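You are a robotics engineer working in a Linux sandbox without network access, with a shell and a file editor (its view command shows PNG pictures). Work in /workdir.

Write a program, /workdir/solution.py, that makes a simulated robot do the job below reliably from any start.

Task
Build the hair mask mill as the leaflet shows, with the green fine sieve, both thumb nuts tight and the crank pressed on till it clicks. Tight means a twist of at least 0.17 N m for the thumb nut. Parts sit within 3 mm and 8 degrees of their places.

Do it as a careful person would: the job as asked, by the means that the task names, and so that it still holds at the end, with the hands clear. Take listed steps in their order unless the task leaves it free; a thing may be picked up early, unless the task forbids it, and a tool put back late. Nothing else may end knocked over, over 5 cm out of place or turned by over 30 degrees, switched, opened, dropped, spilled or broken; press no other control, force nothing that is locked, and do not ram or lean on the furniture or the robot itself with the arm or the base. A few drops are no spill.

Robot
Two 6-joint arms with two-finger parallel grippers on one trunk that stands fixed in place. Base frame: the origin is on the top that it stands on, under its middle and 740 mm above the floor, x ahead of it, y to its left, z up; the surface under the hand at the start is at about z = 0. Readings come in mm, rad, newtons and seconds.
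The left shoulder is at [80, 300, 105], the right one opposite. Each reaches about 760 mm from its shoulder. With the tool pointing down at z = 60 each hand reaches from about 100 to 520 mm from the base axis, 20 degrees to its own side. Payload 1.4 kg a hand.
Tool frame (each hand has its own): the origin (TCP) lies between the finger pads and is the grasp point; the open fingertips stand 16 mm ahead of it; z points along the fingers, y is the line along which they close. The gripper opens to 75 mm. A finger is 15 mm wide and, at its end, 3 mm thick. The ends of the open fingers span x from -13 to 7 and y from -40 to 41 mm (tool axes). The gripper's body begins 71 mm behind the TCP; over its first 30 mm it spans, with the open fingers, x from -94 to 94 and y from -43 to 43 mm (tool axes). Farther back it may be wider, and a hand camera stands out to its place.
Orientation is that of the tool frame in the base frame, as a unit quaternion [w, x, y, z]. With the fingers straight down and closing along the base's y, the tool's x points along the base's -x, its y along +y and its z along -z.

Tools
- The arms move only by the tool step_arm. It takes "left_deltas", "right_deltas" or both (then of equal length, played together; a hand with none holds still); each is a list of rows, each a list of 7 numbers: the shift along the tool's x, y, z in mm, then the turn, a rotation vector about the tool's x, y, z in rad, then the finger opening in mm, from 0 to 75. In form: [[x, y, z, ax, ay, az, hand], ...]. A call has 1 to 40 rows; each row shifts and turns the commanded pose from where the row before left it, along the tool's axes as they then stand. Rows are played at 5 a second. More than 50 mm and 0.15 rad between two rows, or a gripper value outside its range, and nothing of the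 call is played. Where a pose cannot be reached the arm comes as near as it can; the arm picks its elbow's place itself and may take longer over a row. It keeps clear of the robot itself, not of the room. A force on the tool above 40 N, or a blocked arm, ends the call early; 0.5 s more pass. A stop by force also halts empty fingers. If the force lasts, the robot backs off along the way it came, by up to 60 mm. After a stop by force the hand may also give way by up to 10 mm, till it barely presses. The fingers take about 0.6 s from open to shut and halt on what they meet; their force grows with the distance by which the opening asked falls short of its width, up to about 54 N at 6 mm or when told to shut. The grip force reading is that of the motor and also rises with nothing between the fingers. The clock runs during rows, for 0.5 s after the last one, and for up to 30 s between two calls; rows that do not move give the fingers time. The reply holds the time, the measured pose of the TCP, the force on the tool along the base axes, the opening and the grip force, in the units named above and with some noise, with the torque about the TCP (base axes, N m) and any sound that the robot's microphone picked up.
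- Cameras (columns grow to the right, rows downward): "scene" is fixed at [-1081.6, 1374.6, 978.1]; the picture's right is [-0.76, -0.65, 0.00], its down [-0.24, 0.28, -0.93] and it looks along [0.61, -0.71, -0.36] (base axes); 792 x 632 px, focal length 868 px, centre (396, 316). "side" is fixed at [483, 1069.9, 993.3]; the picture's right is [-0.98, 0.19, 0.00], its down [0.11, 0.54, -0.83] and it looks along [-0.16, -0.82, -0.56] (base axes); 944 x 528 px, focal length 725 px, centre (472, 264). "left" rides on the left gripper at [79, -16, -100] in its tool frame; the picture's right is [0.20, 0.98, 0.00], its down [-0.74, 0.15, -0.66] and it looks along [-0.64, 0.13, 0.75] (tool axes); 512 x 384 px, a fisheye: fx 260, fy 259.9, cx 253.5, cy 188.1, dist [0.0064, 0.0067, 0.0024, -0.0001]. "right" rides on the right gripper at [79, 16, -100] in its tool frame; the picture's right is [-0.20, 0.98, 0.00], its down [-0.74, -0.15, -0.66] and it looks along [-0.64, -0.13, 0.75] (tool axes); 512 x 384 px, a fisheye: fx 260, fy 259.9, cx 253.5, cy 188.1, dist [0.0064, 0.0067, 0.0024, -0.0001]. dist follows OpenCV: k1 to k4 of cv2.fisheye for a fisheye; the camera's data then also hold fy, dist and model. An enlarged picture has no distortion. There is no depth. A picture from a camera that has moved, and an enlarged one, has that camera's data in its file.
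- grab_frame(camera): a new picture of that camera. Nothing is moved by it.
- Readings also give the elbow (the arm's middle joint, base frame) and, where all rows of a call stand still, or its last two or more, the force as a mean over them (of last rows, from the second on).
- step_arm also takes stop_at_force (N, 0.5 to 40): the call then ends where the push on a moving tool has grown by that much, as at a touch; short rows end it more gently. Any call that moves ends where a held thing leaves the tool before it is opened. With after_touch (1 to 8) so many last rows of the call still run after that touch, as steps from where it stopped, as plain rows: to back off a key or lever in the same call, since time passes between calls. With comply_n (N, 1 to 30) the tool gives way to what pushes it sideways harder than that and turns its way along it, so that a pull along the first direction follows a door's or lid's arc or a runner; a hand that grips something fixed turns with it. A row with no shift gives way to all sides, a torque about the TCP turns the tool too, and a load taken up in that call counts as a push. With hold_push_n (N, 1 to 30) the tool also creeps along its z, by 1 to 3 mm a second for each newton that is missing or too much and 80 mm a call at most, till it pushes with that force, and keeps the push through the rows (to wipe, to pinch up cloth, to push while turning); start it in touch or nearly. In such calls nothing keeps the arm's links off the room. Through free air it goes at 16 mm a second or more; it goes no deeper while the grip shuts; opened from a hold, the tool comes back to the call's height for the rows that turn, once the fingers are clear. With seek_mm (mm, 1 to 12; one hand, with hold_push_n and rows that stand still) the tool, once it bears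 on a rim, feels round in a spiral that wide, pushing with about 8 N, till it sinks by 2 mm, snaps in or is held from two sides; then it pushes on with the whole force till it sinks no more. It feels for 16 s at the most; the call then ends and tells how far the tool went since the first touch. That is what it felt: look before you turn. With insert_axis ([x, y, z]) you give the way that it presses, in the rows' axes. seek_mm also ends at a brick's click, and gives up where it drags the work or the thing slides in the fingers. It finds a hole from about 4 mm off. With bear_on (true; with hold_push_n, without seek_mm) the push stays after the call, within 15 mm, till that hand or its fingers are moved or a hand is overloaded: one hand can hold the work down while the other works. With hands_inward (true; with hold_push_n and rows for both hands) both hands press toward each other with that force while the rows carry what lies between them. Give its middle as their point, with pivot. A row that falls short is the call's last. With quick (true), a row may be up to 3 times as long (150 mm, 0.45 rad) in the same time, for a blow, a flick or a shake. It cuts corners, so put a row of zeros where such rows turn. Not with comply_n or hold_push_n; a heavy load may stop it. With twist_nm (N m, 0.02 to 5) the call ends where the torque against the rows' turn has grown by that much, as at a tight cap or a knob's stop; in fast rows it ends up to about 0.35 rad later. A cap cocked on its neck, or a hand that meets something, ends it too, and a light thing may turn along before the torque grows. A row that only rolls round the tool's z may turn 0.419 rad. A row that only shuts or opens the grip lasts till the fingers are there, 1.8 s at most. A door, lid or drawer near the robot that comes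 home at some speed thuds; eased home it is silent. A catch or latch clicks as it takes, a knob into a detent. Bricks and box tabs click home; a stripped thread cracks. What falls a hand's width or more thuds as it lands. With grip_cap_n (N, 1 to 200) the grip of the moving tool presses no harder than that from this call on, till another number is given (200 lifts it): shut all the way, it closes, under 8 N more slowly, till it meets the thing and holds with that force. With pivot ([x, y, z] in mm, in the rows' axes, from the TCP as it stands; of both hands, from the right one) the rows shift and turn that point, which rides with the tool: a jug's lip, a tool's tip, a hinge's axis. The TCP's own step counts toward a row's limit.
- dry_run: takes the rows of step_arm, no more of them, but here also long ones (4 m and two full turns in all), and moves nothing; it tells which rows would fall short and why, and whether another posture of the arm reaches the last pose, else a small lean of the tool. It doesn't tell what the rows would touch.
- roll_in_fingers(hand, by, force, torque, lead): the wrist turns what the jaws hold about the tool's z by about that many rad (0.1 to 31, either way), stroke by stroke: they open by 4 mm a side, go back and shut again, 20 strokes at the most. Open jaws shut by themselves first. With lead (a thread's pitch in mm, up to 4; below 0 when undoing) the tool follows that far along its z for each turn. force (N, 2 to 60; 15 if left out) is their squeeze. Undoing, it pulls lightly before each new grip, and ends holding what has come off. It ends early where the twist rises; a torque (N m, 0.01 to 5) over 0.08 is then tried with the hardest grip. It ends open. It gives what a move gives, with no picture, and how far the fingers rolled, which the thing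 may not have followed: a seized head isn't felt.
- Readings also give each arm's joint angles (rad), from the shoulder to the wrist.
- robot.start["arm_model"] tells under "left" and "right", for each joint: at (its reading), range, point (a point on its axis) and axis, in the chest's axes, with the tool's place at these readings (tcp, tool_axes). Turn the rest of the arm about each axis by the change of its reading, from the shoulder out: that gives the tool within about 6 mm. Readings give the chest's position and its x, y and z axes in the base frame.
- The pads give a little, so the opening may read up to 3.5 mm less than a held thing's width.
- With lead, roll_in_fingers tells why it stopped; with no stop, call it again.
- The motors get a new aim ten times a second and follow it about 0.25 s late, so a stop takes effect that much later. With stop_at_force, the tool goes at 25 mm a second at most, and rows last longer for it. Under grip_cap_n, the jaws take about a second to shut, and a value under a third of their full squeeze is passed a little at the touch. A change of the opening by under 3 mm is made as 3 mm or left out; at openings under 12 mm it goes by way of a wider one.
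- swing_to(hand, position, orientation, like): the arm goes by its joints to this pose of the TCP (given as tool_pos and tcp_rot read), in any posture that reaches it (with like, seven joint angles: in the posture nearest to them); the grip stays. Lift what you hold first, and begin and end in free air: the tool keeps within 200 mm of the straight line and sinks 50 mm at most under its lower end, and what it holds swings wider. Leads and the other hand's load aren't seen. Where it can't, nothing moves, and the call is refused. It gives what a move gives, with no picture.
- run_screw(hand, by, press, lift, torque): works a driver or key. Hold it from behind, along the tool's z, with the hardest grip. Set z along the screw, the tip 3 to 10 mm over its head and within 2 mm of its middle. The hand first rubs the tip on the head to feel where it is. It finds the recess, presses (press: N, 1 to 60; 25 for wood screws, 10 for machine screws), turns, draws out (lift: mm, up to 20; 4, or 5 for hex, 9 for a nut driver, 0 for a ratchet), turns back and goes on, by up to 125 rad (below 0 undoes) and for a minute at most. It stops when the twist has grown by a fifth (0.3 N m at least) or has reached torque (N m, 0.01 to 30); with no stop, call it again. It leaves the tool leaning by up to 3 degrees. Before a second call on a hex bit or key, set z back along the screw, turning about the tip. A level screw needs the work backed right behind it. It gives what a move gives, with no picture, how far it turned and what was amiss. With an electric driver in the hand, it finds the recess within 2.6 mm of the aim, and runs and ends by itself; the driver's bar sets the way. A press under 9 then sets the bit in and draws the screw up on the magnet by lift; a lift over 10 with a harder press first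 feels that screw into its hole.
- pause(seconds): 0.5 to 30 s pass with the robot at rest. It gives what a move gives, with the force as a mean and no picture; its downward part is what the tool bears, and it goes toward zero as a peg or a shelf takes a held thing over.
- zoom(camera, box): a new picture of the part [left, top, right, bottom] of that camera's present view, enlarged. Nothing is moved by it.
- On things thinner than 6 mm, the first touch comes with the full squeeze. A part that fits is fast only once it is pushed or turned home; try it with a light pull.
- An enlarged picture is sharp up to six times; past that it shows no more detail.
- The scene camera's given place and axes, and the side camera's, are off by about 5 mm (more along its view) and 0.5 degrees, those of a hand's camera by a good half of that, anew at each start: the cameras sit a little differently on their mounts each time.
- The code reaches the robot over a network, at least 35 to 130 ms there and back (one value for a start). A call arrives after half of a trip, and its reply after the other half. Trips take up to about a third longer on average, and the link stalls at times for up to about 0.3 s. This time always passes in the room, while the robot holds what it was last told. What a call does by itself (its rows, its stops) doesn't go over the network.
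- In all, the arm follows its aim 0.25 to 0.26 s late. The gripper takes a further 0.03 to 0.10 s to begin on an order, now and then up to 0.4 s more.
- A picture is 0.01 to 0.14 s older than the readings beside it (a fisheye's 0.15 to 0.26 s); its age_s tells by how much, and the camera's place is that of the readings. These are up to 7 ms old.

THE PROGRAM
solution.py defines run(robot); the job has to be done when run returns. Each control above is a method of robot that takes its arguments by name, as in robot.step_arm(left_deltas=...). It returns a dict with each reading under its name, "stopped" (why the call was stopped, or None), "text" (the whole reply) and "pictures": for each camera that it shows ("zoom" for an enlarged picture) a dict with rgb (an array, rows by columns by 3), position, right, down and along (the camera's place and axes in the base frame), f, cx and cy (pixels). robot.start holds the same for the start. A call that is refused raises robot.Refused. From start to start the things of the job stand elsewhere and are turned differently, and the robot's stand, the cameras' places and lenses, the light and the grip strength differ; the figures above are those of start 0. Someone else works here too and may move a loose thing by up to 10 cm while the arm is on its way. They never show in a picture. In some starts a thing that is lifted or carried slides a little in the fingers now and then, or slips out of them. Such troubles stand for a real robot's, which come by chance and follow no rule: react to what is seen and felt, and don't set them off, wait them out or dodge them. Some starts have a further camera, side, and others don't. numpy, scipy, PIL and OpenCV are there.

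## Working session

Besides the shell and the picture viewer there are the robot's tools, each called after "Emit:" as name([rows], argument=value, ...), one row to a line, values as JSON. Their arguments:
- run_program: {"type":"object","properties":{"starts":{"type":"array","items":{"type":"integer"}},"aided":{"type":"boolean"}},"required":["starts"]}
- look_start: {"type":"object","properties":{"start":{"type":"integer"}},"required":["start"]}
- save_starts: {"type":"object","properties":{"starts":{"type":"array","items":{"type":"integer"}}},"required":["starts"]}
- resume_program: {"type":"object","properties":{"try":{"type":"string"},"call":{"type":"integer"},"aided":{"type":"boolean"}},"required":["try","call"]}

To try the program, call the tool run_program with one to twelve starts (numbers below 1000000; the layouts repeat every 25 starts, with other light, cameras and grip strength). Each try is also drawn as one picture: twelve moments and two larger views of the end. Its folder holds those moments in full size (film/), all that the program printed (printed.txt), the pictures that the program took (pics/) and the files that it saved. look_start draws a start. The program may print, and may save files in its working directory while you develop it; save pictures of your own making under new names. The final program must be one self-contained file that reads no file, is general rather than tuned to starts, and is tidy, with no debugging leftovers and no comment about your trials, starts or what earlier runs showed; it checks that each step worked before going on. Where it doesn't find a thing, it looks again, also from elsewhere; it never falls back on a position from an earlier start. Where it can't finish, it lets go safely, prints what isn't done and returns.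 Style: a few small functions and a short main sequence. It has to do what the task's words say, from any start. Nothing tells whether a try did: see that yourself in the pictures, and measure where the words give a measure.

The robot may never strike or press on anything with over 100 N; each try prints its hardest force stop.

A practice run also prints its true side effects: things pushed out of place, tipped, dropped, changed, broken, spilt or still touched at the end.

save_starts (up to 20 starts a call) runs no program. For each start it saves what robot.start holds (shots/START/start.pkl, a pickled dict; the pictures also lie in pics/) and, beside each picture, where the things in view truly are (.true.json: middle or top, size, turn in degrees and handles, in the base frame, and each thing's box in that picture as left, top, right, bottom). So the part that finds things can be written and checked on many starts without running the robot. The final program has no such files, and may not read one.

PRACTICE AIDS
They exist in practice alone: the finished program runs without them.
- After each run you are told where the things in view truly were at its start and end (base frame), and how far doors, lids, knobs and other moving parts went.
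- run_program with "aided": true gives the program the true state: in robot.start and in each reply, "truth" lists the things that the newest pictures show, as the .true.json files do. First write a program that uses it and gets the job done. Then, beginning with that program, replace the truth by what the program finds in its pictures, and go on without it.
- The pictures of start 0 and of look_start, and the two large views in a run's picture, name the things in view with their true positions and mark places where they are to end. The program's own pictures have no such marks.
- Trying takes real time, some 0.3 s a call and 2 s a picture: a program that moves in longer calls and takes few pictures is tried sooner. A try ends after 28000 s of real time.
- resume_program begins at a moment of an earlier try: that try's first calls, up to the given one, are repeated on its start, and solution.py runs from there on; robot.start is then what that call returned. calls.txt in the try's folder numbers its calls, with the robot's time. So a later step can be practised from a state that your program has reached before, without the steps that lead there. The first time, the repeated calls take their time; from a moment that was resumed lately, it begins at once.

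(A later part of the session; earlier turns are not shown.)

```bash
cd /workdir && cat src/4_filter.py src/5_arm.py
```

```text
# ---------------------------------------------------------------- estimation

def spread(*sigmas):
    """Standard deviations of a pose, given in mm and degrees."""
    return np.array(sigmas) * [1, 1, 1, DEG, DEG, DEG]


class Filter:
    """A Kalman filter over corrections x to the arms' readings and to the poses of the parts."""

    def __init__(self):
        self.x, self.P = np.zeros(0), np.zeros((0, 0))

    def add(self, sigmas):
        self.x, self.P = np.r_[self.x, 0 * sigmas], block_diag(self.P, np.diag(sigmas ** 2))
        return np.arange(len(self.x))[-len(sigmas):]

    def loosen(self, slots, sigmas):
        self.P[slots, slots] += sigmas ** 2

    def fade(self, slots, keep, sigmas):
        """Keep a share of what is known and draw the rest anew."""
        self.x[slots] *= keep
        self.P[slots] *= keep
        self.P[:, slots] *= keep
        self.loosen(slots, sigmas * np.sqrt(1 - keep ** 2))

    def predict(self, model, slots, x):
        """A pose that depends on some slots of x, and its Jacobian."""
        T, pick = model(x), np.eye(len(x))[slots]
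        return T, slopes(lambda v: untwist(inv(T) @ model(x + v @ pick)), np.zeros(len(slots))) @ pick

    def update(self, model, slots, fit, noise):
        """Take in what the edges in a picture say about a pose."""
        x = self.x
        for _ in range(3):
            T, J = self.predict(model, slots, x)
            gain = self.P @ J.T @ np.linalg.inv(np.eye(6) + fit.information @ (J @ self.P @ J.T + noise))
            x, last = self.x + gain @ (fit.pull - fit.information @ (untwist(inv(fit.pose) @ T) + J @ (self.x - x))), x
            if norm((J @ (x - last))[3:]) < .5 * DEG:
                break
        P = self.P - gain @ fit.information @ J @ self.P
        self.x, self.P = x, (P + P.T) / 2

    def insist(self, model, slots, sigmas):
        """Take in that a pose is about the identity."""
        self.update(model, slots, Fit(np.eye(4), 1., np.diag(sigmas ** -2), np.zeros(6)), np.zeros((6, 6)))
# ---------------------------------------------------------------- arms
# Joints: azimuth, shoulder, elbow, wrist pitch, wrist side and roll.

LIMITS = np.array([[-2.58, -1.536, .6, -1.536, -1.535, -2.059], [2.58, 2.059, 3.054, 1.536, 1.535, 2.059]])
FLANGE = turn("y", np.pi / 2) @ shift(44, 0, 166.3)
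STIFFNESS = np.array([80, 80, 80, 40, 10, 10]) * 1e3
FRICTION = np.array([.42, 1.1, 1.05, .87, .8, .75]) * DEG
JOINT_ERROR = np.array([1, 1, 1, 3, 2, 2.5]) * DEG
JOINT_PLAY = np.array([.15, .2, .2, .2, .15, .15]) * DEG
BASE_ERROR = spread(8, 4, 4, .4, .6, .5)
MOUNT_ERROR = spread(1.8, 1.8, 4, .25, .25, .25)
SUBSETS = np.array(list(itertools.product((0, 1), repeat=6))[1:])


def links(side, q):
    """The frames of the upper arm, the forearm, the wrist and the tool."""
    upper = shift(60, 300 * side, 105) @ turn("z", q[0]) @ shift(20) @ turn("y", q[1])
    fore = upper @ shift(z=264) @ turn("y", q[2] - np.pi / 2)
    wrist = fore @ shift(245, 0, 60) @ turn("y", q[3])
    return upper, fore, wrist, wrist @ shift(74) @ turn("z", q[4]) @ turn("x", q[5]) @ FLANGE


def joints(side, tool):
    """The joint angles that put the tool at a pose, or None."""
    flange = tool @ inv(FLANGE)
    x, y, z = flange[:3, 3] - [60, 300 * side, 105]
    azimuth = np.arctan2(y, x)
    M = turn("z", -azimuth) @ flange
    pitch = np.arctan2(-M[2, 0], M[0, 0])
    r, z = np.hypot(x, y) - 20 - 74 * np.cos(pitch), z + 74 * np.sin(pitch)
    forearm = np.hypot(245, 60)
    cosine = (r * r + z * z - 264 ** 2 - forearm ** 2) / (2 * 264 * forearm)
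    if abs(cosine) > 1:
        return None
    bend = np.arccos(cosine)
    shoulder = np.arctan2(r, z) - np.arctan2(forearm * np.sin(bend), 264 + forearm * cosine)
    elbow = bend + np.arctan2(60, 245)
    return np.array([azimuth, shoulder, elbow, pitch - shoulder - elbow + np.pi / 2,
                     np.arcsin(np.clip(M[1, 0], -1, 1)), np.arctan2(-M[1, 2], M[1, 1])])


def between(a, b, step):
    """Evenly spaced joint angles after a, up to b."""
    count = max(1, int(np.ceil(norm(b - a) / step)))
    return [a + (b - a) * k / count for k in range(1, count + 1)]


class Arm:
    """One arm as its motors see it, with a joint servo that works against the friction."""

    def __init__(self, robot, name, side, belief):
        self.robot, self.name, self.side, self.belief = robot, name, side, belief
        self.errors = np.array([belief.add(e) for e in (JOINT_ERROR, JOINT_PLAY, BASE_ERROR, MOUNT_ERROR)])
        self.slots, self.seen_at = self.errors.ravel(), np.zeros(6)
        self.lag, self.kick = np.array([-FRICTION, FRICTION]), np.full((2, 6), .15 * DEG)
        self.sounds, self.played = [], 0
        self.read(robot.start)
        self.opening = min(self.width, 75.)
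        start = robot.start["pictures"][name]
        camera = shift(*start["position"])
        camera[:3, :3] = Rotation.from_matrix(np.c_[start["right"], start["down"], start["along"]]).as_matrix()
        self.mount, self.lens = inv(self.tool(self.q)) @ camera, Picture(start, self)
        self.anchor(self.q)

    def tool(self, q):
        """Where the motors believe the tool to be."""
        return links(self.side, q)[3]

    def base(self, x):
        return about((60, 300 * self.side, 0), twist(x[self.errors[2]]))

    def frames(self, x, q):
        """Where the links truly are at these readings."""
        return self.base(x) @ links(self.side, q + x[self.errors[0]] + x[self.errors[1]])

    def pose(self, x=None, q=None):
        return self.frames(self.belief.x if x is None else x, self.q if q is None else q)[3]

    def camera(self, x, q=None):
        return self.pose(x, q) @ self.mount @ twist(x[self.errors[3]])

    def reading(self, tool):
        """The readings at which the tool truly has a pose, or None."""
        x = self.belief.x
        q = joints(self.side, inv(self.base(x)) @ tool)
        return None if q is None else q - x[self.errors[0]] - x[self.errors[1]]

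    def leeway(self, q):
        """How far some readings are from their nearest limit."""
        return -1. if q is None else min((q - self.limits[0]).min(), (self.limits[1] - q).min())

    def reach(self, tool):
        """Like reading, but the tool leans outward where the wrist cannot bend or the elbow cannot stretch enough."""
        axis = unit(np.cross(tool[:3, 3] - [60, 300 * self.side, 0], [0, 0, 1]))

        def leaning(angle):
            q = self.reading(about(tool[:3, 3], twist([0, 0, 0, *axis * angle])) @ tool)
            return q, q is not None and min(q[2] - self.limits[0, 2], self.limits[1, 3] - q[3]) > 1.5 * DEG

        (q, enough), low, high = leaning(0), 0, 32 * DEG
        if not enough:
            while high - low > .3 * DEG:
                middle = (low + high) / 2
                low, high = (low, middle) if leaning(middle)[1] else (middle, high)
            q = leaning(high)[0]
        return q if self.leeway(q) > 0 else None

    def drift(self, q):
        """What is known of the joints' play fades as they move."""
        self.belief.fade(self.errors[1], np.exp(-np.sqrt(norm(q - self.seen_at)) * 1.5), JOINT_PLAY)
        self.seen_at = q

    def read(self, reply):
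        """Take the joint angles from the readings; the tool's position is the finest of them."""
        T = shift(*reply[self.name + "_tool_pos"])
        T[:3, :3] = Rotation.from_quat(np.roll(reply[self.name + "_tcp_rot"], -1)).as_matrix()
        self.angles = list(reply[self.name + "_joint angles"])
        q = (np.delete(self.angles, 2) - [0, 0, 0, 0, np.pi / 2, 0]) * [-self.side, 1, 1, 1, self.side, -self.side]
        weight = np.array([1, 1, 1, .01, .01, .01]) ** -1. * 10
        J = slopes(lambda v: untwist(inv(T) @ self.tool(v)) * weight, q)
        self.q = q - np.linalg.solve(J.T @ J + 1e6 * np.eye(6), J.T @ (untwist(inv(T) @ self.tool(q)) * weight))
        self.width, self.torque = reply[self.name + "_gripper_width"], reply[self.name + "_torque"][2]
        self.sounds += [str(reply["heard"])] if "heard" in reply else []
        outward = np.array([[-1], [1]])  # a joint whose reading is off meets its true stop early
        self.limits = LIMITS - outward * np.clip(outward * self.belief.x[self.errors[0]] - DEG, 0, 6 * DEG)
        self.drift(self.q)

    def anchor(self, *aims):
        """Set the first aim that is accepted in absolute terms; rows only count from the last aim, and their errors add up."""
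        for q in aims:
            self.aim, self.played = np.clip(q, LIMITS[0] + DEG, LIMITS[1] - DEG), 0
            T = self.tool(self.aim)
            orientation = np.roll(Rotation.from_matrix(T[:3, :3]).as_quat(), 1).tolist()
            with contextlib.suppress(self.robot.Refused):
                return self.read(self.robot.swing_to(hand=self.name, position=T[:3, 3].tolist(),
                                                     orientation=orientation, like=self.angles))

    def renew_aim(self):
        if self.played > 40 and self.leeway(self.aim) > DEG:
            self.anchor(self.aim)

    def rows(self, path, opening):
        return [[*untwist(inv(self.tool(a)) @ self.tool(b)).tolist(), opening] for a, b in zip(path, path[1:])]

    def allows(self, corners, opening):
        """Whether the robot would let the arm go through some joint angles without meeting itself."""
        corners = [self.aim, *np.clip(corners, LIMITS[0] + DEG, LIMITS[1] - DEG)]
        step = max(.08, norm(np.diff(corners, axis=0), axis=1).sum() / (40 - len(corners)))
        path = [self.aim] + [q for a, b in zip(corners, corners[1:]) for q in between(a, b, step)]
        with contextlib.suppress(self.robot.Refused):
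            return "fall short" not in self.robot.dry_run(**{self.name + "_deltas": self.rows(path, float(opening))})["text"]
        return True

    def send(self, aims, opening=None, **options):
        """Play joint aims, one to a row."""
        self.opening = self.opening if opening is None else float(np.clip(opening, 0, 75))
        path = [self.aim]
        for aim in np.clip(aims, LIMITS[0] + .2 * DEG, LIMITS[1] - .2 * DEG):
            row = self.rows([path[-1], aim], 0)[0]
            path += between(path[-1], aim, norm(aim - path[-1]) / max(norm(row[:3]) / 45, norm(row[3:]) / .14, .5) + 1e-9)
        for k in range(0, len(path) - 1, 40):
            reply = self.robot.step_arm(**{self.name + "_deltas": self.rows(path[k:k + 41], self.opening)}, **options)
            self.read(reply)
            self.aim, self.played = path[k:k + 41][-1], self.played + len(path[k + 1:k + 41])
            stopped = reply["stopped"] or "out of reach" in reply["text"] and "out of reach"
            if stopped:
                self.anchor(*path[:norm(path - self.q, axis=1).argmin()][-2:-5:-1], self.q)
                raise Trouble(f"the {self.name} arm was stopped: {stopped}")

    def lead(self, motion, least=.1 * DEG):
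        """How far the aim has to be ahead of each joint for a motion; the middle of its play for none."""
        return np.where(motion > least, self.lag[1], np.where(motion < -least, self.lag[0], self.lag.mean(0)))

    def follow(self, corners, opening=None, speed=.13, ease=.012, learn=True, **options):
        """Move through a list of joint angles, ease off at the end, and learn how far each joint trails."""
        if any(q is None for q in corners):
            raise Trouble(f"the {self.name} arm cannot reach that far")
        corners = np.array([self.q, *corners])
        marks = np.r_[0, np.cumsum(norm(np.diff(corners, axis=0), axis=1))]
        left = [0., ease]
        while left[-1] < marks[-1]:
            left.append(left[-1] + min(speed, ease + .6 * left[-1]))
        path = np.array([np.interp(marks[-1] - np.array(left[::-1]), marks, column) for column in corners.T]).T
        heading, aims = np.zeros(6), []
        for k in range(1, len(path)):
            ahead = path[min(k + 2, len(path) - 1)] - path[k - 1]
            heading = np.where(abs(ahead) > .1 * DEG, ahead, heading)
            aims.append(path[k] + self.lead(heading))
        self.send(aims + aims[-1:], opening, **options)
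        if learn:
            self.renew_aim()
            short = np.clip(path[-1] - self.q, -.5 * DEG, .5 * DEG) * (heading != 0)
            self.lag += np.where([heading < 0, heading > 0], .5, .2) * short

    def glide(self, *tools, **options):
        """Move the tool slowly along straight lines."""
        path = []
        for a, b in zip((self.pose(), *tools), tools):
            step = untwist(inv(a) @ b)
            count = int(max(norm(step[:3]) / 12, norm(step[3:]) / .1)) + 1
            path += [self.reach(a @ twist(step * k / count)) for k in range(1, count + 1)]
        self.follow(path, **{"speed": .05, **options})

    def rise(self, height):
        """Lift the tool straight up by a height, or as far as it goes."""
        tops = [shift(z=z) @ self.pose() for z in np.arange(height, 0, -5)]
        self.glide(*[top for top in tops if self.reach(top) is not None][:1])

    def nudge(self, step):
        """Move some joints a little with a short pulse; the friction then holds them."""
        goal, ways = self.q + step, np.array([step < 0, step > 0])
        pulse = goal + self.lead(step, 0) + np.sign(step) * (self.kick * ways).sum(0)
        self.send([pulse, pulse, goal + self.lag.mean(0)])
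        self.kick += ways * .6 * np.clip(np.sign(step) * (goal - self.q), -.4 * DEG, .4 * DEG)
        self.kick = np.clip(self.kick, -.6 * DEG, 1.2 * DEG)

    def error(self, q, goal, nose, weights):
        """How far a point that rides with the tool, and the tool's turn, are from where a goal pose has them."""
        T = self.pose(None, q)
        return np.r_[apply(T - goal, nose), untwist(T @ inv(goal))[3:]] * weights

    def miss(self, *target):
        return norm(self.error(self.q, *target))

    def settle(self, goal, nose, weights, tolerance):
        """Nudge the joints towards a goal pose, as few at a time as will do, since each one scatters."""
        misses, kick = [], self.kick.copy()
        while len(misses) < 16:
            miss = self.error(self.q, goal, nose, weights)
            misses.append(norm(miss))
            if misses[-1] < tolerance:
                break
            if len(misses) > 3 and min(misses[-3:]) > max(.8 * misses[0], 2 * tolerance):
                self.kick = kick  # the hand touches something, so these nudges say nothing about the friction
                break
            self.renew_aim()
            J = slopes(lambda q: self.error(q, goal, nose, weights), self.q)
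            steps = [-np.linalg.solve(M.T @ M + 400 * np.eye(6), M.T @ miss) for M in J * SUBSETS[:, None]]
            self.nudge(min(steps, key=lambda step: norm(miss + J @ step) ** 2 + norm(J * (step != 0) * .12 * DEG) ** 2
                           + 1e3 * (self.leeway(self.q + step) < min(DEG, self.leeway(self.q)))))

    def press(self, force):
        """Push straight down through the give of the joints."""
        J = slopes(lambda q: untwist(self.pose(None, q) @ inv(self.pose())), self.q)
        J[:3] = slopes(lambda q: self.pose(None, q)[:3, 3], self.q)
        aim = self.q - J[2] * force / STIFFNESS + self.lead(np.linalg.solve(J, -np.eye(6)[2] * 2))
        self.send(between(self.aim, aim, .015) + [aim] * 2)

    def relax(self):
        """Aim at where the joints are."""
        self.send(between(self.aim, self.q + self.lag.mean(0), .04))

    def grip(self, opening, **options):
        """Move the fingers while the joints stay where they are."""
        self.relax()
        self.send([self.aim] * 2, opening, **options)

    def picture(self, points=None):
        """A plain picture, or an enlarged one round some points."""
        if points is None:
            return Picture(self.robot.grab_frame(camera=self.name)["pictures"][self.name], self)
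        pixels = self.lens.project(apply(inv(self.camera(self.belief.x)), points))
        half = np.clip(np.ptp(pixels, axis=0).max() / 2 + 14, 44, 150)
        centre = np.clip((pixels.min(0) + pixels.max(0)) / 2, half, self.lens.size - half)
        return self.zoom(np.r_[centre - half, centre + half])

    def zoom(self, frame):
        return Picture(self.robot.zoom(camera=self.name, box=[int(v) for v in frame])["pictures"]["zoom"], self)
```

```bash
cd /workdir && cat src/6_scene.py src/7_planning.py
```

```text
# ---------------------------------------------------------------- the scene

MODEL_ERROR = np.diag(spread(.1, .1, .1, .1, .1, .1) ** 2)
FAIR_FIT, GOOD_FIT = .33, .42
CONVINCING = .12  # the least weight of sightings that put a part somewhere new
SAME_PLACE = 35
CELLS = np.moveaxis(np.mgrid[-20:760:10, -880:760:10, 4:480:10], 0, -1).astype(float)
ON_TABLE, ASKEW = spread(100, 100, .2, .15, .15, 20), spread(8, 8, 8, 8, 8, 8)
WORKPLACE = np.array([300., -100, 0])


class Part:
    """A part of the mill. It lies on the table, or its parent is the stand or the arm that holds it."""

    def __init__(self, kind, belief):
        self.kind, self.shape, self.belief = kind, kind.shape, belief
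        self.own, self.parent, self.place, self.score = belief.add(ON_TABLE), None, None, 1.
        self.size = belief.add(np.array([.15 / min(self.shape.radius, 50)]))
        self.members, self.noise = [self], MODEL_ERROR
        self.near, self.fallen, self.searches, self.refuted = WORKPLACE, False, 0, []

    @property
    def rests(self):
        return self.kind.rests + self.kind.falls if self.fallen else self.kind.rests

    @property
    def slots(self):
        return np.r_[self.own, self.parent.slots] if self.parent else self.own

    def pose(self, x=None):
        x = self.belief.x if x is None else x
        T = about(apply(self.place, self.kind.shape.middle), twist(x[self.own])) @ self.place
        return self.parent.pose(x) @ T if self.parent else T

    def put(self, parent, place, sigmas):
        self.parent, self.place = parent, place
        self.belief.fade(self.own, 0, sigmas)

    def hand_over(self, parent, sigmas):
        """Tie the part to another parent where it is, and allow for a little movement."""
        belief = self.belief
        T, before = belief.predict(self.pose, self.slots, belief.x)
        self.parent, self.place, belief.x[self.own] = parent, inv(parent.pose()) @ T if parent else T, 0
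        after, F = belief.predict(self.pose, self.slots, belief.x)[1], np.eye(len(belief.x))
        F[self.own] += np.linalg.solve(after[:, self.own], before - after)
        belief.P = F @ belief.P @ F.T
        belief.loosen(self.own, sigmas)

    def seen_in(self, picture):
        """The part's pose in a camera's frame as a function of the corrections, and the slots that matter."""
        def model(x):
            T = inv(picture.arm.camera(x, picture.q)) @ self.pose(x)
            return shift(*apply(T, self.shape.middle) * -x[self.size]) @ T

        return model, np.union1d(picture.arm.slots, np.r_[self.slots, self.size])

    def centre(self, T):
        return apply(T, self.shape.middle)

    def gap(self, T, U):
        return norm(apply(T - U, [[0, 0, 0], [0, 0, 20], self.shape.middle]), axis=1).max()

    def twin(self, T, reference):
        """Of the poses that look the same as T, the one nearest to the reference."""
        R = inv(T) @ reference
        angle = np.arctan2(R[1, 0] - R[0, 1], R[0, 0] + R[1, 1])
        step = 2 * np.pi / self.kind.folds if self.kind.folds else 1e-6
        return T @ turn("z", np.round(angle / step) * step)


def patches(tint):
    """The outline of each tinted patch, and how far it reaches in the directions of the compass."""
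    for level in (.5, .75, 1, 1.25, 1.5):
        mask = cv2.morphologyEx((tint > level).astype(np.uint8), cv2.MORPH_CLOSE, np.ones((3, 3)))
        outlines, nesting = cv2.findContours(mask, cv2.RETR_CCOMP, cv2.CHAIN_APPROX_NONE)
        for k, outline in enumerate(outlines):
            if len(outline) > 14 and nesting[0, k, 3] < 0:
                yield (outline[:, 0] @ COMPASS.T).max(0) + .5, outline


def share_around(mask, outline):
    """How much of a band round an outline lies in a mask."""
    inside = cv2.fillConvexPoly(np.zeros(mask.shape, np.uint8), cv2.convexHull(outline), 1)
    return mask[cv2.dilate(inside, np.ones((17, 17))) > cv2.dilate(inside, np.ones((7, 7)))].mean()


def guesses(part, picture):
    """(Quality, pose) for each way that the part on the table would explain a patch of its colour."""
    camera, ground = picture.arm.camera(part.belief.x, picture.q), picture.wood(-.25)
    tint = part.kind.tint(*picture.colours)
    ground |= part.fallen and (KIT[0].tint(*picture.colours) > .5) & (tint < .3)
    for reach, outline in patches(tint):
        pixel = reach @ COMPASS * 2 / len(COMPASS)
        ray, reach = camera[:3, :3] @ picture.ray(pixel), reach - COMPASS @ pixel
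        for rest in part.rests:
            middle = apply(rest, part.shape.patch).mean(0)
            distance = (middle[2] - camera[2, 3]) / min(ray[2], -.01)
            if distance > 700 or not .3 < reach.mean() * distance / picture.focal[0] / part.shape.radius < 1.5:
                continue
            spot = camera[:3, 3] + distance * ray - [0, 0, middle[2]]
            poses = np.array([shift(*spot) @ turn("z", a) @ shift(-middle[0], -middle[1]) @ rest
                              for a in np.arange(0, 360, 6) * DEG])
            seen = inv(camera) @ poses
            points = part.shape.patch @ seen[:, :3, :3].transpose(0, 2, 1) + seen[:, None, :3, 3]
            miss = (picture.project(points) @ COMPASS.T).max(1) - COMPASS @ pixel - reach
            off = miss @ COMPASS * 2 / len(COMPASS)
            miss -= off @ COMPASS.T
            error = np.hypot(miss.std(1), .4 * miss.mean(1)) / (.6 + .04 * reach.mean())
            lopsided = part.kind.folds == 1 or abs(rest[2, 2]) < .9
            for k in {error[:30].argmin(), 30 + error[30:].argmin()} if lopsided else [error.argmin()]:
                back = camera[:3, :3] @ picture.ray(pixel - off[k])
                move = back * distance * ray[2] / back[2] - distance * ray
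                if error[k] < 2:
                    yield share_around(ground, outline) * np.exp(-.5 * error[k] ** 2), shift(*move) @ poses[k]


class Scene:
    """The arms and the parts, and what the cameras tell about them."""

    def __init__(self, robot):
        self.belief = Filter()
        self.arms = [Arm(robot, "right", -1, self.belief), Arm(robot, "left", 1, self.belief)]
        self.parts = [Part(kind, self.belief) for kind in KIT]
        self.stand, self.mill_score, self.shunned = self.parts[0], 1., []
        self.room, self.free = np.full(CELLS.shape[:3], 99.), np.zeros(CELLS.shape[:3], bool)

    def known(self):
        lost = [part for part in self.parts if part.place is None]
        return [part for part in self.parts if part not in lost and part.parent not in lost]

    def mounted(self):
        return [part for part in self.parts if part is self.stand or part.parent is self.stand]

    def screens(self, picture, part):
        """What may hide a part in a picture, with its pose in the camera's frame."""
        x = self.belief.x
        eye, tool = inv(picture.arm.camera(x, picture.q)), picture.arm.pose(x, picture.q)
        sight = unit(apply(eye @ part.pose(), part.shape.middle))
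        things = [(fingers(round(picture.width)), eye @ tool), (BODY, eye @ tool)]
        things += [(other.shape, eye @ other.pose()) for other in self.known() if other not in part.members]
        return [(shape, T) for shape, T in things
                if norm(np.cross(apply(T, shape.middle), sight)) < shape.radius + part.shape.radius]

    def fit(self, part, pictures, starts=()):
        """The best plausible fit of a part to pictures from one place, begun where it is expected and at starts."""
        pictures[0].arm.drift(pictures[0].q)
        expected, J = self.belief.predict(*part.seen_in(pictures[0]), self.belief.x)
        S = J @ self.belief.P @ J.T + MODEL_ERROR
        stiffness, screens = np.linalg.inv(S), self.screens(pictures[0], part)

        def surprise(T, slack):
            v = untwist(inv(expected) @ T)
            return v @ np.linalg.solve(S + np.diag(slack ** 2), v)

        reach = np.clip(2 * np.sqrt(np.trace(S[:3, :3]) / 2), 1.5, min(6, part.shape.radius / 4))
        starts = [expected] + [part.twin(expected @ inv(part.pose()) @ T, expected) for T in starts]
        fits = [fit_edges(pictures, part.shape, T, expected, stiffness, screens, reach)
                for T in starts if surprise(T, spread(3, 3, 3, 3, 3, 6)) < 30]
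        return max((fit for fit in fits if surprise(fit.pose, np.zeros(6)) < 40),
                   key=lambda fit: fit.score, default=Fit(expected))

    def observe(self, part, pictures, starts=(), jump=None, doubt=.06, least=FAIR_FIT):
        """Correct the belief by a part's edges, allowing for a jump if that fits clearly better. Tells whether they were seen."""
        fit = self.fit(part, pictures, starts)
        if jump is not None and fit.score < max(part.score - .05, GOOD_FIT + .03):
            before = self.belief.P.copy()
            self.belief.loosen(part.own, jump)
            others = [shift(*step) @ part.pose() for step in np.r_[np.eye(3), -np.eye(3)] * jump[:3]]
            moved = self.fit(part, pictures, [*starts, *others])
            better = moved.score > max(fit.score + max(doubt, 1.2 / np.sqrt(moved.count)), GOOD_FIT)
            fit, self.belief.P = (moved, self.belief.P) if better else (fit, before)
        if fit.score > least:
            part.score = fit.score
            self.belief.update(*part.seen_in(pictures[0]), fit, part.noise)
        return fit.score > least

    def observe_mill(self, parts, pictures):
        """Observe the stand and parts on it as one thing, which is hard to mistake, then one by one. Tells whether it was seen."""
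        mill = copy.copy(self.stand)
        mill.shape = Shape([Placed(part.shape, inv(mill.pose()) @ part.pose()) for part in parts])
        mill.members, mill.noise, mill.score = parts, 25 * MODEL_ERROR, self.mill_score
        seen, self.mill_score = self.observe(mill, pictures, jump=NUDGED), mill.score
        for part in parts if seen else ():
            self.observe(part, pictures)
        return seen

    def likelihood(self, part, centre):
        """How likely a part is to be at a place: not among the other things, not far off, and not where it was missed."""
        remoteness = norm((centre - part.near)[:2]) / 250 * (part.searches > 0)
        doubts = sum(norm(centre - place) < SAME_PLACE for place in part.refuted) + (self.clearance(centre[None])[0] < 0)
        return .2 ** doubts / (1 + remoteness ** 2)

    def sightings(self, part, picture, hints):
        """(Weight, pose) for each place on the table where a picture seems to show a part and no other part explains it."""
        others = cKDTree(np.vstack([apply(other.pose(), other.shape.points) for other in self.known()
                                    if other not in (part, self.stand)] + [[0, 0, -99]]))
        eye, tried, found = picture.arm.camera(self.belief.x, picture.q)[:3, 3], [], []
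        for quality, T in sorted([*guesses(part, picture), *hints], key=lambda guess: -guess[0]):
            free = part is self.stand or others.query(np.linspace(eye, part.centre(T), 150), distance_upper_bound=7)[0].min() > 6
            if quality > .1 and free and all(part.gap(T, U) > 8 for U in tried):
                tried.append(T)
                trust = np.sqrt(quality * picture.focal[0] / norm(part.centre(T) - eye)) * self.likelihood(part, part.centre(T))
                for sigmas in (ON_TABLE, ON_TABLE + ASKEW)[:1 + part.fallen]:
                    part.put(None, T, sigmas)
                    fit = self.fit(part, [picture])
                    found.append((trust * (fit.score - GOOD_FIT) * (fit.count > 25), T))
        return [(weight, T) for weight, T in found if weight > 0]

    def find(self, part, pictures, least=CONVINCING):
        """Search pictures for a part on the table and take the place that they agree on most. Tells whether there is one."""
        hints, near = [], max(12, .4 * part.shape.radius)
        if part.place is not None:
            centre = part.centre(part.pose())
            hints = [(.3, part.pose())] + [(.25, shift(*(centre - part.centre(rest))[:2]) @ rest) for rest in part.rests]
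        found = [self.sightings(part, picture, hints) for picture in pictures]
        ranked = [(weight + sum(max((w for w, U in some if part.gap(T, U) < near), default=0) for some in found), k, T)
                  for k, some in enumerate(found) for weight, T in some]
        weight, first, T = max(ranked, key=lambda entry: entry[0], default=(0, 0, np.eye(4)))
        part.place, part.score, self.weight = None, 1., weight
        if hints and norm(part.centre(T) - centre) > SAME_PLACE:
            part.refuted.append(centre)
        elif hints:
            least = 0
        if weight > least:
            part.put(None, part.twin(T, turn("z", -90 * DEG)) if part is self.stand else T, ON_TABLE)
            for k in sorted(range(len(pictures)), key=lambda k: (k != first, not found[k])):
                self.observe(part, [pictures[k]], [U for _, U in found[k]], ASKEW if part.fallen and k == first else None)
        return weight > least

    def balance(self, pictures):
        """Learn the colour that each camera sees the wood in."""
        spots = box(np.arange(100, 450, 10), np.arange(-300, 300, 10), [0])
        for arm in self.arms:
            colours = []
            for picture in (picture for picture in pictures if picture.arm is arm):
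                X = apply(inv(arm.camera(self.belief.x, picture.q)), spots)
                colours += list(picture.rgb[tuple(picture.project(X[picture.shows(X)]).astype(int).T[::-1])])
            colours = np.array(colours, float)
            arm.wood = np.median(colours[colours[:, 1] > .7 * np.percentile(colours[:, 1], 75)], 0)

    def meet_fingers(self, picture):
        """Learn how a camera sits on its hand from a picture of the open fingers."""
        arm = picture.arm

        def model(x):
            return inv(arm.mount @ twist(x[arm.errors[3]]))

        expected, J = self.belief.predict(model, arm.errors[3], self.belief.x)
        stiffness = np.linalg.inv(J @ self.belief.P @ J.T + MODEL_ERROR)
        fit = max((fit_edges([picture], fingers(round(picture.width, 1)), shift(*off) @ expected, expected, stiffness, (), 2.5)
                   for off in box((-3, 0, 3), (-3, 0, 3), (-5, 0, 5))), key=lambda fit: fit.score)
        if fit.score > .36:
            self.belief.update(model, arm.errors[3], fit, 9 * MODEL_ERROR)
        return fit.score > .36

    def carve(self, pictures):
        """Map the other things in the room: they may be wherever no camera saw past to the bare table."""
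        cells, free = CELLS, self.free
        for picture in pictures:
            X = apply(inv(picture.arm.camera(self.belief.x, picture.q)), cells[:, :, :30])
            shown = picture.shows(X)
            free[:, :, :30][shown] |= picture.table()[tuple(picture.project(X[shown]).astype(int).T[::-1])]
        footprints = np.concatenate([apply(part.pose(), part.shape.points)[:, :2] for part in self.known()])
        free[cKDTree(footprints).query(cells[:, :, 0, :2])[0] < 28] = True
        x, y, z = np.moveaxis(cells, -1, 0)
        free |= (x < 140) & (abs(y) < 400) & (z > 110) & ((abs(y) > 25) | (x > 45 - .3 * z))  # over the robot's own feet
        solid = ~np.logical_or.accumulate(free, axis=2)
        self.room = 10 * np.where(solid, 1 - distance_transform_edt(solid), distance_transform_edt(~solid))

    def clearance(self, points):
        """How far some points are from the other things in the room."""
        return map_coordinates(self.room, (points - CELLS[0, 0, 0]).T / 10, order=1, mode="nearest")
# ---------------------------------------------------------------- planning

def balls(xs, ys, zs, radius):
    return np.array([(*centre, radius) for centre in box(xs, ys, zs)], float)


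LINK_BALLS = (balls([0], [0], (170, 220, 264), 42), balls((50, 100, 150, 200, 245), [0], [60], 36),
              np.r_[balls((0, 40, 74), [0], [0], 36), balls([74], [0], (45, 80), 32)])
BODY_BALLS = np.r_[balls((-80, -55, -30, -5), (-38, -13, 13, 38), [-85], 14), balls((40, 65), (-10, 10), [-105], 15),
                   balls([92], (-16, 16), [-112], 19), balls([-44], [0], (-115, -145), 32)]
FINGER_PLANES = [block.hull.equations for block in finger_blocks(1, 0)]
RAISED, PARKED = np.array([[0, -.6, 1.95, 1.3, 0, 0], [0, -.6, 1.4, 1.4, 0, 0]])
TRUNK = [[(35, 0, 29), (-139, 0, 409)], [(0, 0, 0), (0, 0, 20)], *(box([64], (224 * s, 376 * s), [40]) for s in (1, -1))]
SHOULDER = np.eye(6)[1]
BLOCKED, DETOUR = 30, 5
HOVER = 4
HEADING_STEP = 7 * DEG
SHUN_RANGE = spread(20, 20, 20, 13, 13, 13)


def outreach(q):
    """How far ahead of the arm's upright axis the wrist ends; it cannot be steered across that axis."""
    return (links(0, q * [0, 1, 1, 1, 0, 0])[3] @ inv(FLANGE))[0, 3] - 60


def folding(side, q):
    """About how far the hand is from where the robot stops it before its mast, its feet or its own upper arm."""
    upper, _, _, tool = links(side, q)
    X = apply(tool, [*box((-79, -6), (-50, 50), [-60]), *box([-6], (-32, 32), [-9]), (87, -19 * side, -112), (-50, 0, -254)])
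    rods = np.array([*TRUNK, apply(upper, [[-3, 0, 0], [-34, 0, 262]])])
    along, X = rods[:, 1] - rods[:, 0], X[:, None] - rods[:, 0]
    share = np.clip((X * along).sum(2) / (along ** 2).sum(1), 0, 1)
    return (norm(X - share[..., None] * along, axis=2) - [42, 75, 57, 57, 68]).min()


class Space:
    """What an arm has to keep clear of while it handles a part."""

    def __init__(self, scene, arm, part=None):
        self.scene, self.arm = scene, arm
        lying = [other for other in scene.known() if other is not part and other.parent is not arm]
        self.points = np.concatenate([apply(other.pose(), other.shape.points[::2]) for other in lying] + [[[0, 0, -99]]])
        self.tree = cKDTree(self.points)
        self.partner = self.balls(scene.arms[arm is scene.arms[0]], PARKED, 40)[1]

    def balls(self, arm, q, opening):
        """The tool's pose, and balls that cover the arm down to the roots of the fingers."""
        frames = arm.frames(self.scene.belief.x, q)
        hand = np.r_[BODY_BALLS, balls((-75, -50, -25, -2), (-opening / 2 - 15, opening / 2 + 15), [-66], 12)]
        return frames[3], np.concatenate([np.c_[apply(T, B[:, :3]), B[:, 3]] for T, B in zip(frames, (*LINK_BALLS, hand))])

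    def crowding(self, q, opening, width, margin, load=np.zeros((0, 3))):
        """0 where the arm, its fingers between two openings and a load have room; BLOCKED where they touch."""
        tool, B = self.balls(self.arm, q, opening)
        X = apply(inv(tool), self.points[abs(self.points - tool[:3, 3]).max(1) < 100])
        X[:, 1] = abs(X[:, 1]) - np.clip(abs(X[:, 1]) - 1, width / 2, opening / 2)
        tips = apply(tool, np.r_[box((-6, 7), (-opening / 2 - 2, opening / 2 + 2), [FINGERTIP]), load])
        near = min((X @ E[:, :3].T + E[:, 3]).max(1).min(initial=99) for E in FINGER_PLANES)
        near = min(near, self.tree.query(tips, distance_upper_bound=50)[0].min())
        body = min((self.tree.query(B[:, :3], distance_upper_bound=90)[0] - B[:, 3]).min(), (B[:, 2] - B[:, 3]).min())
        room = min((self.scene.clearance(B[:, :3]) - B[:, 3]).min(), self.scene.clearance(tips).min())
        partner = (norm(B[:, None, :3] - self.partner[:, :3], axis=2) - B[:, 3:] - self.partner[:, 3]).min()
        fold = folding(self.arm.side, q)
        ratios = np.array([near / margin, tips[:, 2].min() / margin if margin > 10 else 1, body / (margin + 12),
                           room / (margin + 15), partner / 60, fold / 30])
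        risk = 6 * (fold < 5) + 12 * (margin > 10 and near < 6) + np.clip((8 - room) / 3, 0, 4)
        return 3 * (np.maximum(1 - ratios, 0) ** 2).sum() + risk + BLOCKED * (min(near, body, tips[:, 2].min()) < .3)

    def route(self, goal, opening):
        """Corners of a roomy way to some joint angles: up by the shoulder, across, and down or along the fingers."""
        load = np.vstack([np.zeros((0, 3))] + [apply(inv(self.arm.pose()) @ part.pose(), part.shape.points[::25])
                                               for part in self.scene.known() if part.parent is self.arm])
        start, lifts = self.arm.q, (0, .15, .3, .5)
        routes = [[start - a * SHOULDER, goal - b * SHOULDER, goal] for a in lifts for b in lifts]
        routes += [[start - a * SHOULDER, np.r_[start[0], RAISED[1:4], start[4:]], np.r_[goal[0], RAISED[1:4], goal[4:]],
                    goal - a * SHOULDER, goal] for a in lifts[1:3]]
        behind = self.arm.reach(self.arm.pose(None, goal) @ shift(z=-70))
        routes += [[start - a * SHOULDER, behind - .3 * SHOULDER, behind, goal] for a in lifts[1:3] if behind is not None]

        def cost(route):
            path = [q for a, b in zip([start, *route], route) if norm(a - b) for q in between(a, b, .07)]
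            return sum(.05 + self.crowding(q, opening, opening, 25, load) for q in path)

        routes = [route for route in routes if min(map(self.arm.leeway, route[1:])) > -DEG and min(map(outreach, route)) > 40]
        for route in sorted(routes, key=cost):
            if self.arm.allows(route, opening):
                return route
        raise Trouble(f"the {self.arm.name} arm finds no way")


@dataclass
class Hold:
    """An arm holding a part at a pose, which may be that of a seat on the stand. Let go, the part takes the pose rest."""
    arm: Arm
    grip: Grip
    pose: np.ndarray
    cost: float
    rest: np.ndarray = None
    seat: np.ndarray = None


def headroom(part, pose, grip):
    """How far the tool has to rise for the fingertips to clear a part."""
    return apply(pose, part.shape.points)[:, 2].max() - apply(pose @ grip.tool, [0, 0, FINGERTIP])[2] + 15


def holds(spaces, part, pose, ways, rise=0):
    """For each (arm, grip), the best way to hold a part at a pose and to lift it all but straight by rise."""
    best, turns = {}, part.kind.folds or 24
    for arm, grip in ways:
        options = []
        for k in range(turns):
            rest = pose @ turn("z", 2 * np.pi * k / turns)
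            T = rest @ grip.tilt if grip.tilt is not None and upright(rest) else rest
            q = arm.reading(T @ grip.tool)
            room = arm.leeway(q)
            if room > -3 * DEG and q[3] > 1 or room > 2 * DEG:
                room = min(room, arm.leeway(arm.reading(shift(z=rise) @ T @ grip.tool))) if rise else room
                options.append((grip.cost + 4 * max(1 - room / (12 * DEG), 0) ** 2 + .1 * norm(q[4:]) ** 2, T, rest))
        least = BLOCKED
        for cost, T, rest in sorted(options, key=lambda option: option[0]):
            cost += sum(weight * np.exp(-.5 * norm(untwist(inv(U) @ T @ grip.tool) / SHUN_RANGE) ** 2)
                        for other, U, weight in spaces[arm].scene.shunned if other is arm)
            if cost < least:
                qs = [arm.reach(shift(z=z) @ T @ grip.tool) for z in np.linspace(0, max(headroom(part, T, grip), rise + 15), 3)]
                cost += max(BLOCKED if q is None else spaces[arm].crowding(q, grip.opening, grip.width, 6) for q in qs)
            if cost < least:
                least, best[arm, grip] = cost, Hold(arm, grip, T, cost, rest)
    return best


def leading(options, count):
    """The cheapest few holds of each arm."""
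    keys = sorted(options, key=lambda key: options[key].cost)
    return {key: options[key] for arm in {arm for arm, _ in keys} for key in [k for k in keys if k[0] is arm][:count]}


def cheapest(picks, puts):
    """The best pair of holds with one arm and grip, and its cost."""
    pairs = [(picks[key].cost + puts[key].cost, picks[key], puts[key]) for key in picks if key in puts]
    return min(pairs, key=lambda pair: pair[0], default=(np.inf, None, None))


def upright(pose):
    return pose[2, 2] > .85


def raises(grip):
    """Whether a grip on a lying part can set it upright without the hand meeting the table."""
    return grip.tilt is not None and (grip.tilt @ grip.tool)[2, 2] < -.65


def free_seats(scene, part):
    taken = [other.place[:3, 3] for other in scene.mounted() if other is not part and other.kind is part.kind]
    return [seat for seat in part.kind.seats if all(norm(seat[:3, 3] - spot) > 20 for spot in taken)]


def free_spots(space, part):
    """Places on the table with room for a part, those between it and the stand first."""
    scene = space.scene
    spots = np.array(box(np.arange(140, 520, 35), np.arange(-560, 400, 35), [4]), float)
    room = np.minimum(scene.clearance(spots), cKDTree(space.points * [1, 1, 0]).query(spots)[0]) - part.shape.radius
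    way = norm(spots - part.pose()[:3, 3], axis=1) + 1.5 * norm(spots - scene.stand.pose()[:3, 3], axis=1)
    order = np.argsort(way - 6 * np.minimum(room, 60))
    return spots[order[room[order] > 18]] * [1, 1, 0]


def detour(spaces, part, picks, rest, goals, best):
    """Better a (cost, pick, put) by a stop on the table, in a rest from which one of the goal holds follows."""
    picks, goals = leading(picks, 4), leading(goals, 4)
    least = [min(hold.cost for hold in options.values()) for options in (picks, goals)]
    for count, spot in enumerate(free_spots(next(iter(spaces.values())), part)[:80]):
        if best[0] < sum(least) + DETOUR + 1 + count / 6:
            break
        for yaw in np.arange(0, 360 / (part.kind.folds or 12) if upright(rest) else 360, 30) * DEG:
            pose = shift(*spot) @ turn("z", yaw) @ shift(*-apply(rest, part.shape.middle)[:2]) @ rest
            cost, pick, put = cheapest(picks, holds(spaces, part, pose, picks))
            if cost + DETOUR + least[1] < best[0]:
                cost += DETOUR + min(cheapest(holds(spaces, part, pose, goals), goals)[0], least[1] + BLOCKED)
                best = min(best, (cost, pick, put), key=lambda option: option[0])
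    return best


def plan(scene, part):
    """How to pick a part and where to put it: on a seat, or else on the table from where it can go on. Or None."""
    spaces, pose, puts = {arm: Space(scene, arm, part) for arm in scene.arms}, part.pose(), {}
    ways, spares, tumbles = (list(itertools.product(scene.arms, grips))
                             for grips in (part.kind.grips, part.kind.spares, part.kind.tumbles))
    picks = holds(spaces, part, pose, ways + spares if upright(pose) else tumbles)
    for seat in free_seats(scene, part):
        for key, hold in holds(spaces, part, scene.stand.pose() @ seat, ways, part.kind.mouths[0][0] + HOVER).items():
            hold.seat = seat
            puts[key] = min(hold, puts.get(key, hold), key=lambda hold: hold.cost)
    if not picks or not puts:
        return None
    raising = {key: hold for key, hold in picks.items() if upright(pose) or raises(key[1])}
    best = detour(spaces, part, raising, np.eye(4), puts, cheapest(picks, puts)) if raising else (np.inf, None, None)
    if not upright(pose):
        side = max((rest for rest in part.rests if abs(rest[2, 2]) < .9), key=lambda rest: rest[2, :3] @ pose[2, :3])
        goals = {(arm, grip): Hold(arm, grip, None, 2 * DETOUR) for arm, grip in tumbles
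                 if raises(grip) and (side @ grip.tool)[2, 2] < 0}
        best = detour(spaces, part, picks, side, goals, best)
    return best[1] and best[1:]


def longest_stroke(scene, nut):
    """The hold and the headings of the longest roomy clockwise turn round a nut on its stud."""
    options = []
    for arm, grip in itertools.product(scene.arms, nut.kind.grips):
        space, centre = Space(scene, arm, nut), nut.pose()[:3, 3]
        headings = np.arctan2(centre[1] - 300 * arm.side, centre[0] - 60) + np.arange(15, -16, -1) * HEADING_STEP
        qs = [arm.reading(shift(*centre) @ turn("z", heading) @ grip.tool) for heading in headings]
        roomy = [arm.leeway(q) > 3 * DEG and space.crowding(q, grip.opening, grip.width, 3) < 1.5 for q in qs]
        for ok, run in itertools.groupby(range(len(qs)), roomy.__getitem__):
            run = list(run)
            if ok and len(run) > 4:
                sway = np.ptp([qs[k][:3] for k in run], axis=0).sum()
                options.append((Hold(arm, grip, None, 15 * sway - len(run)), headings[run]))
    if not options:
        raise Trouble("no room to turn the thumb nut")
    return min(options, key=lambda option: option[0].cost)
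```

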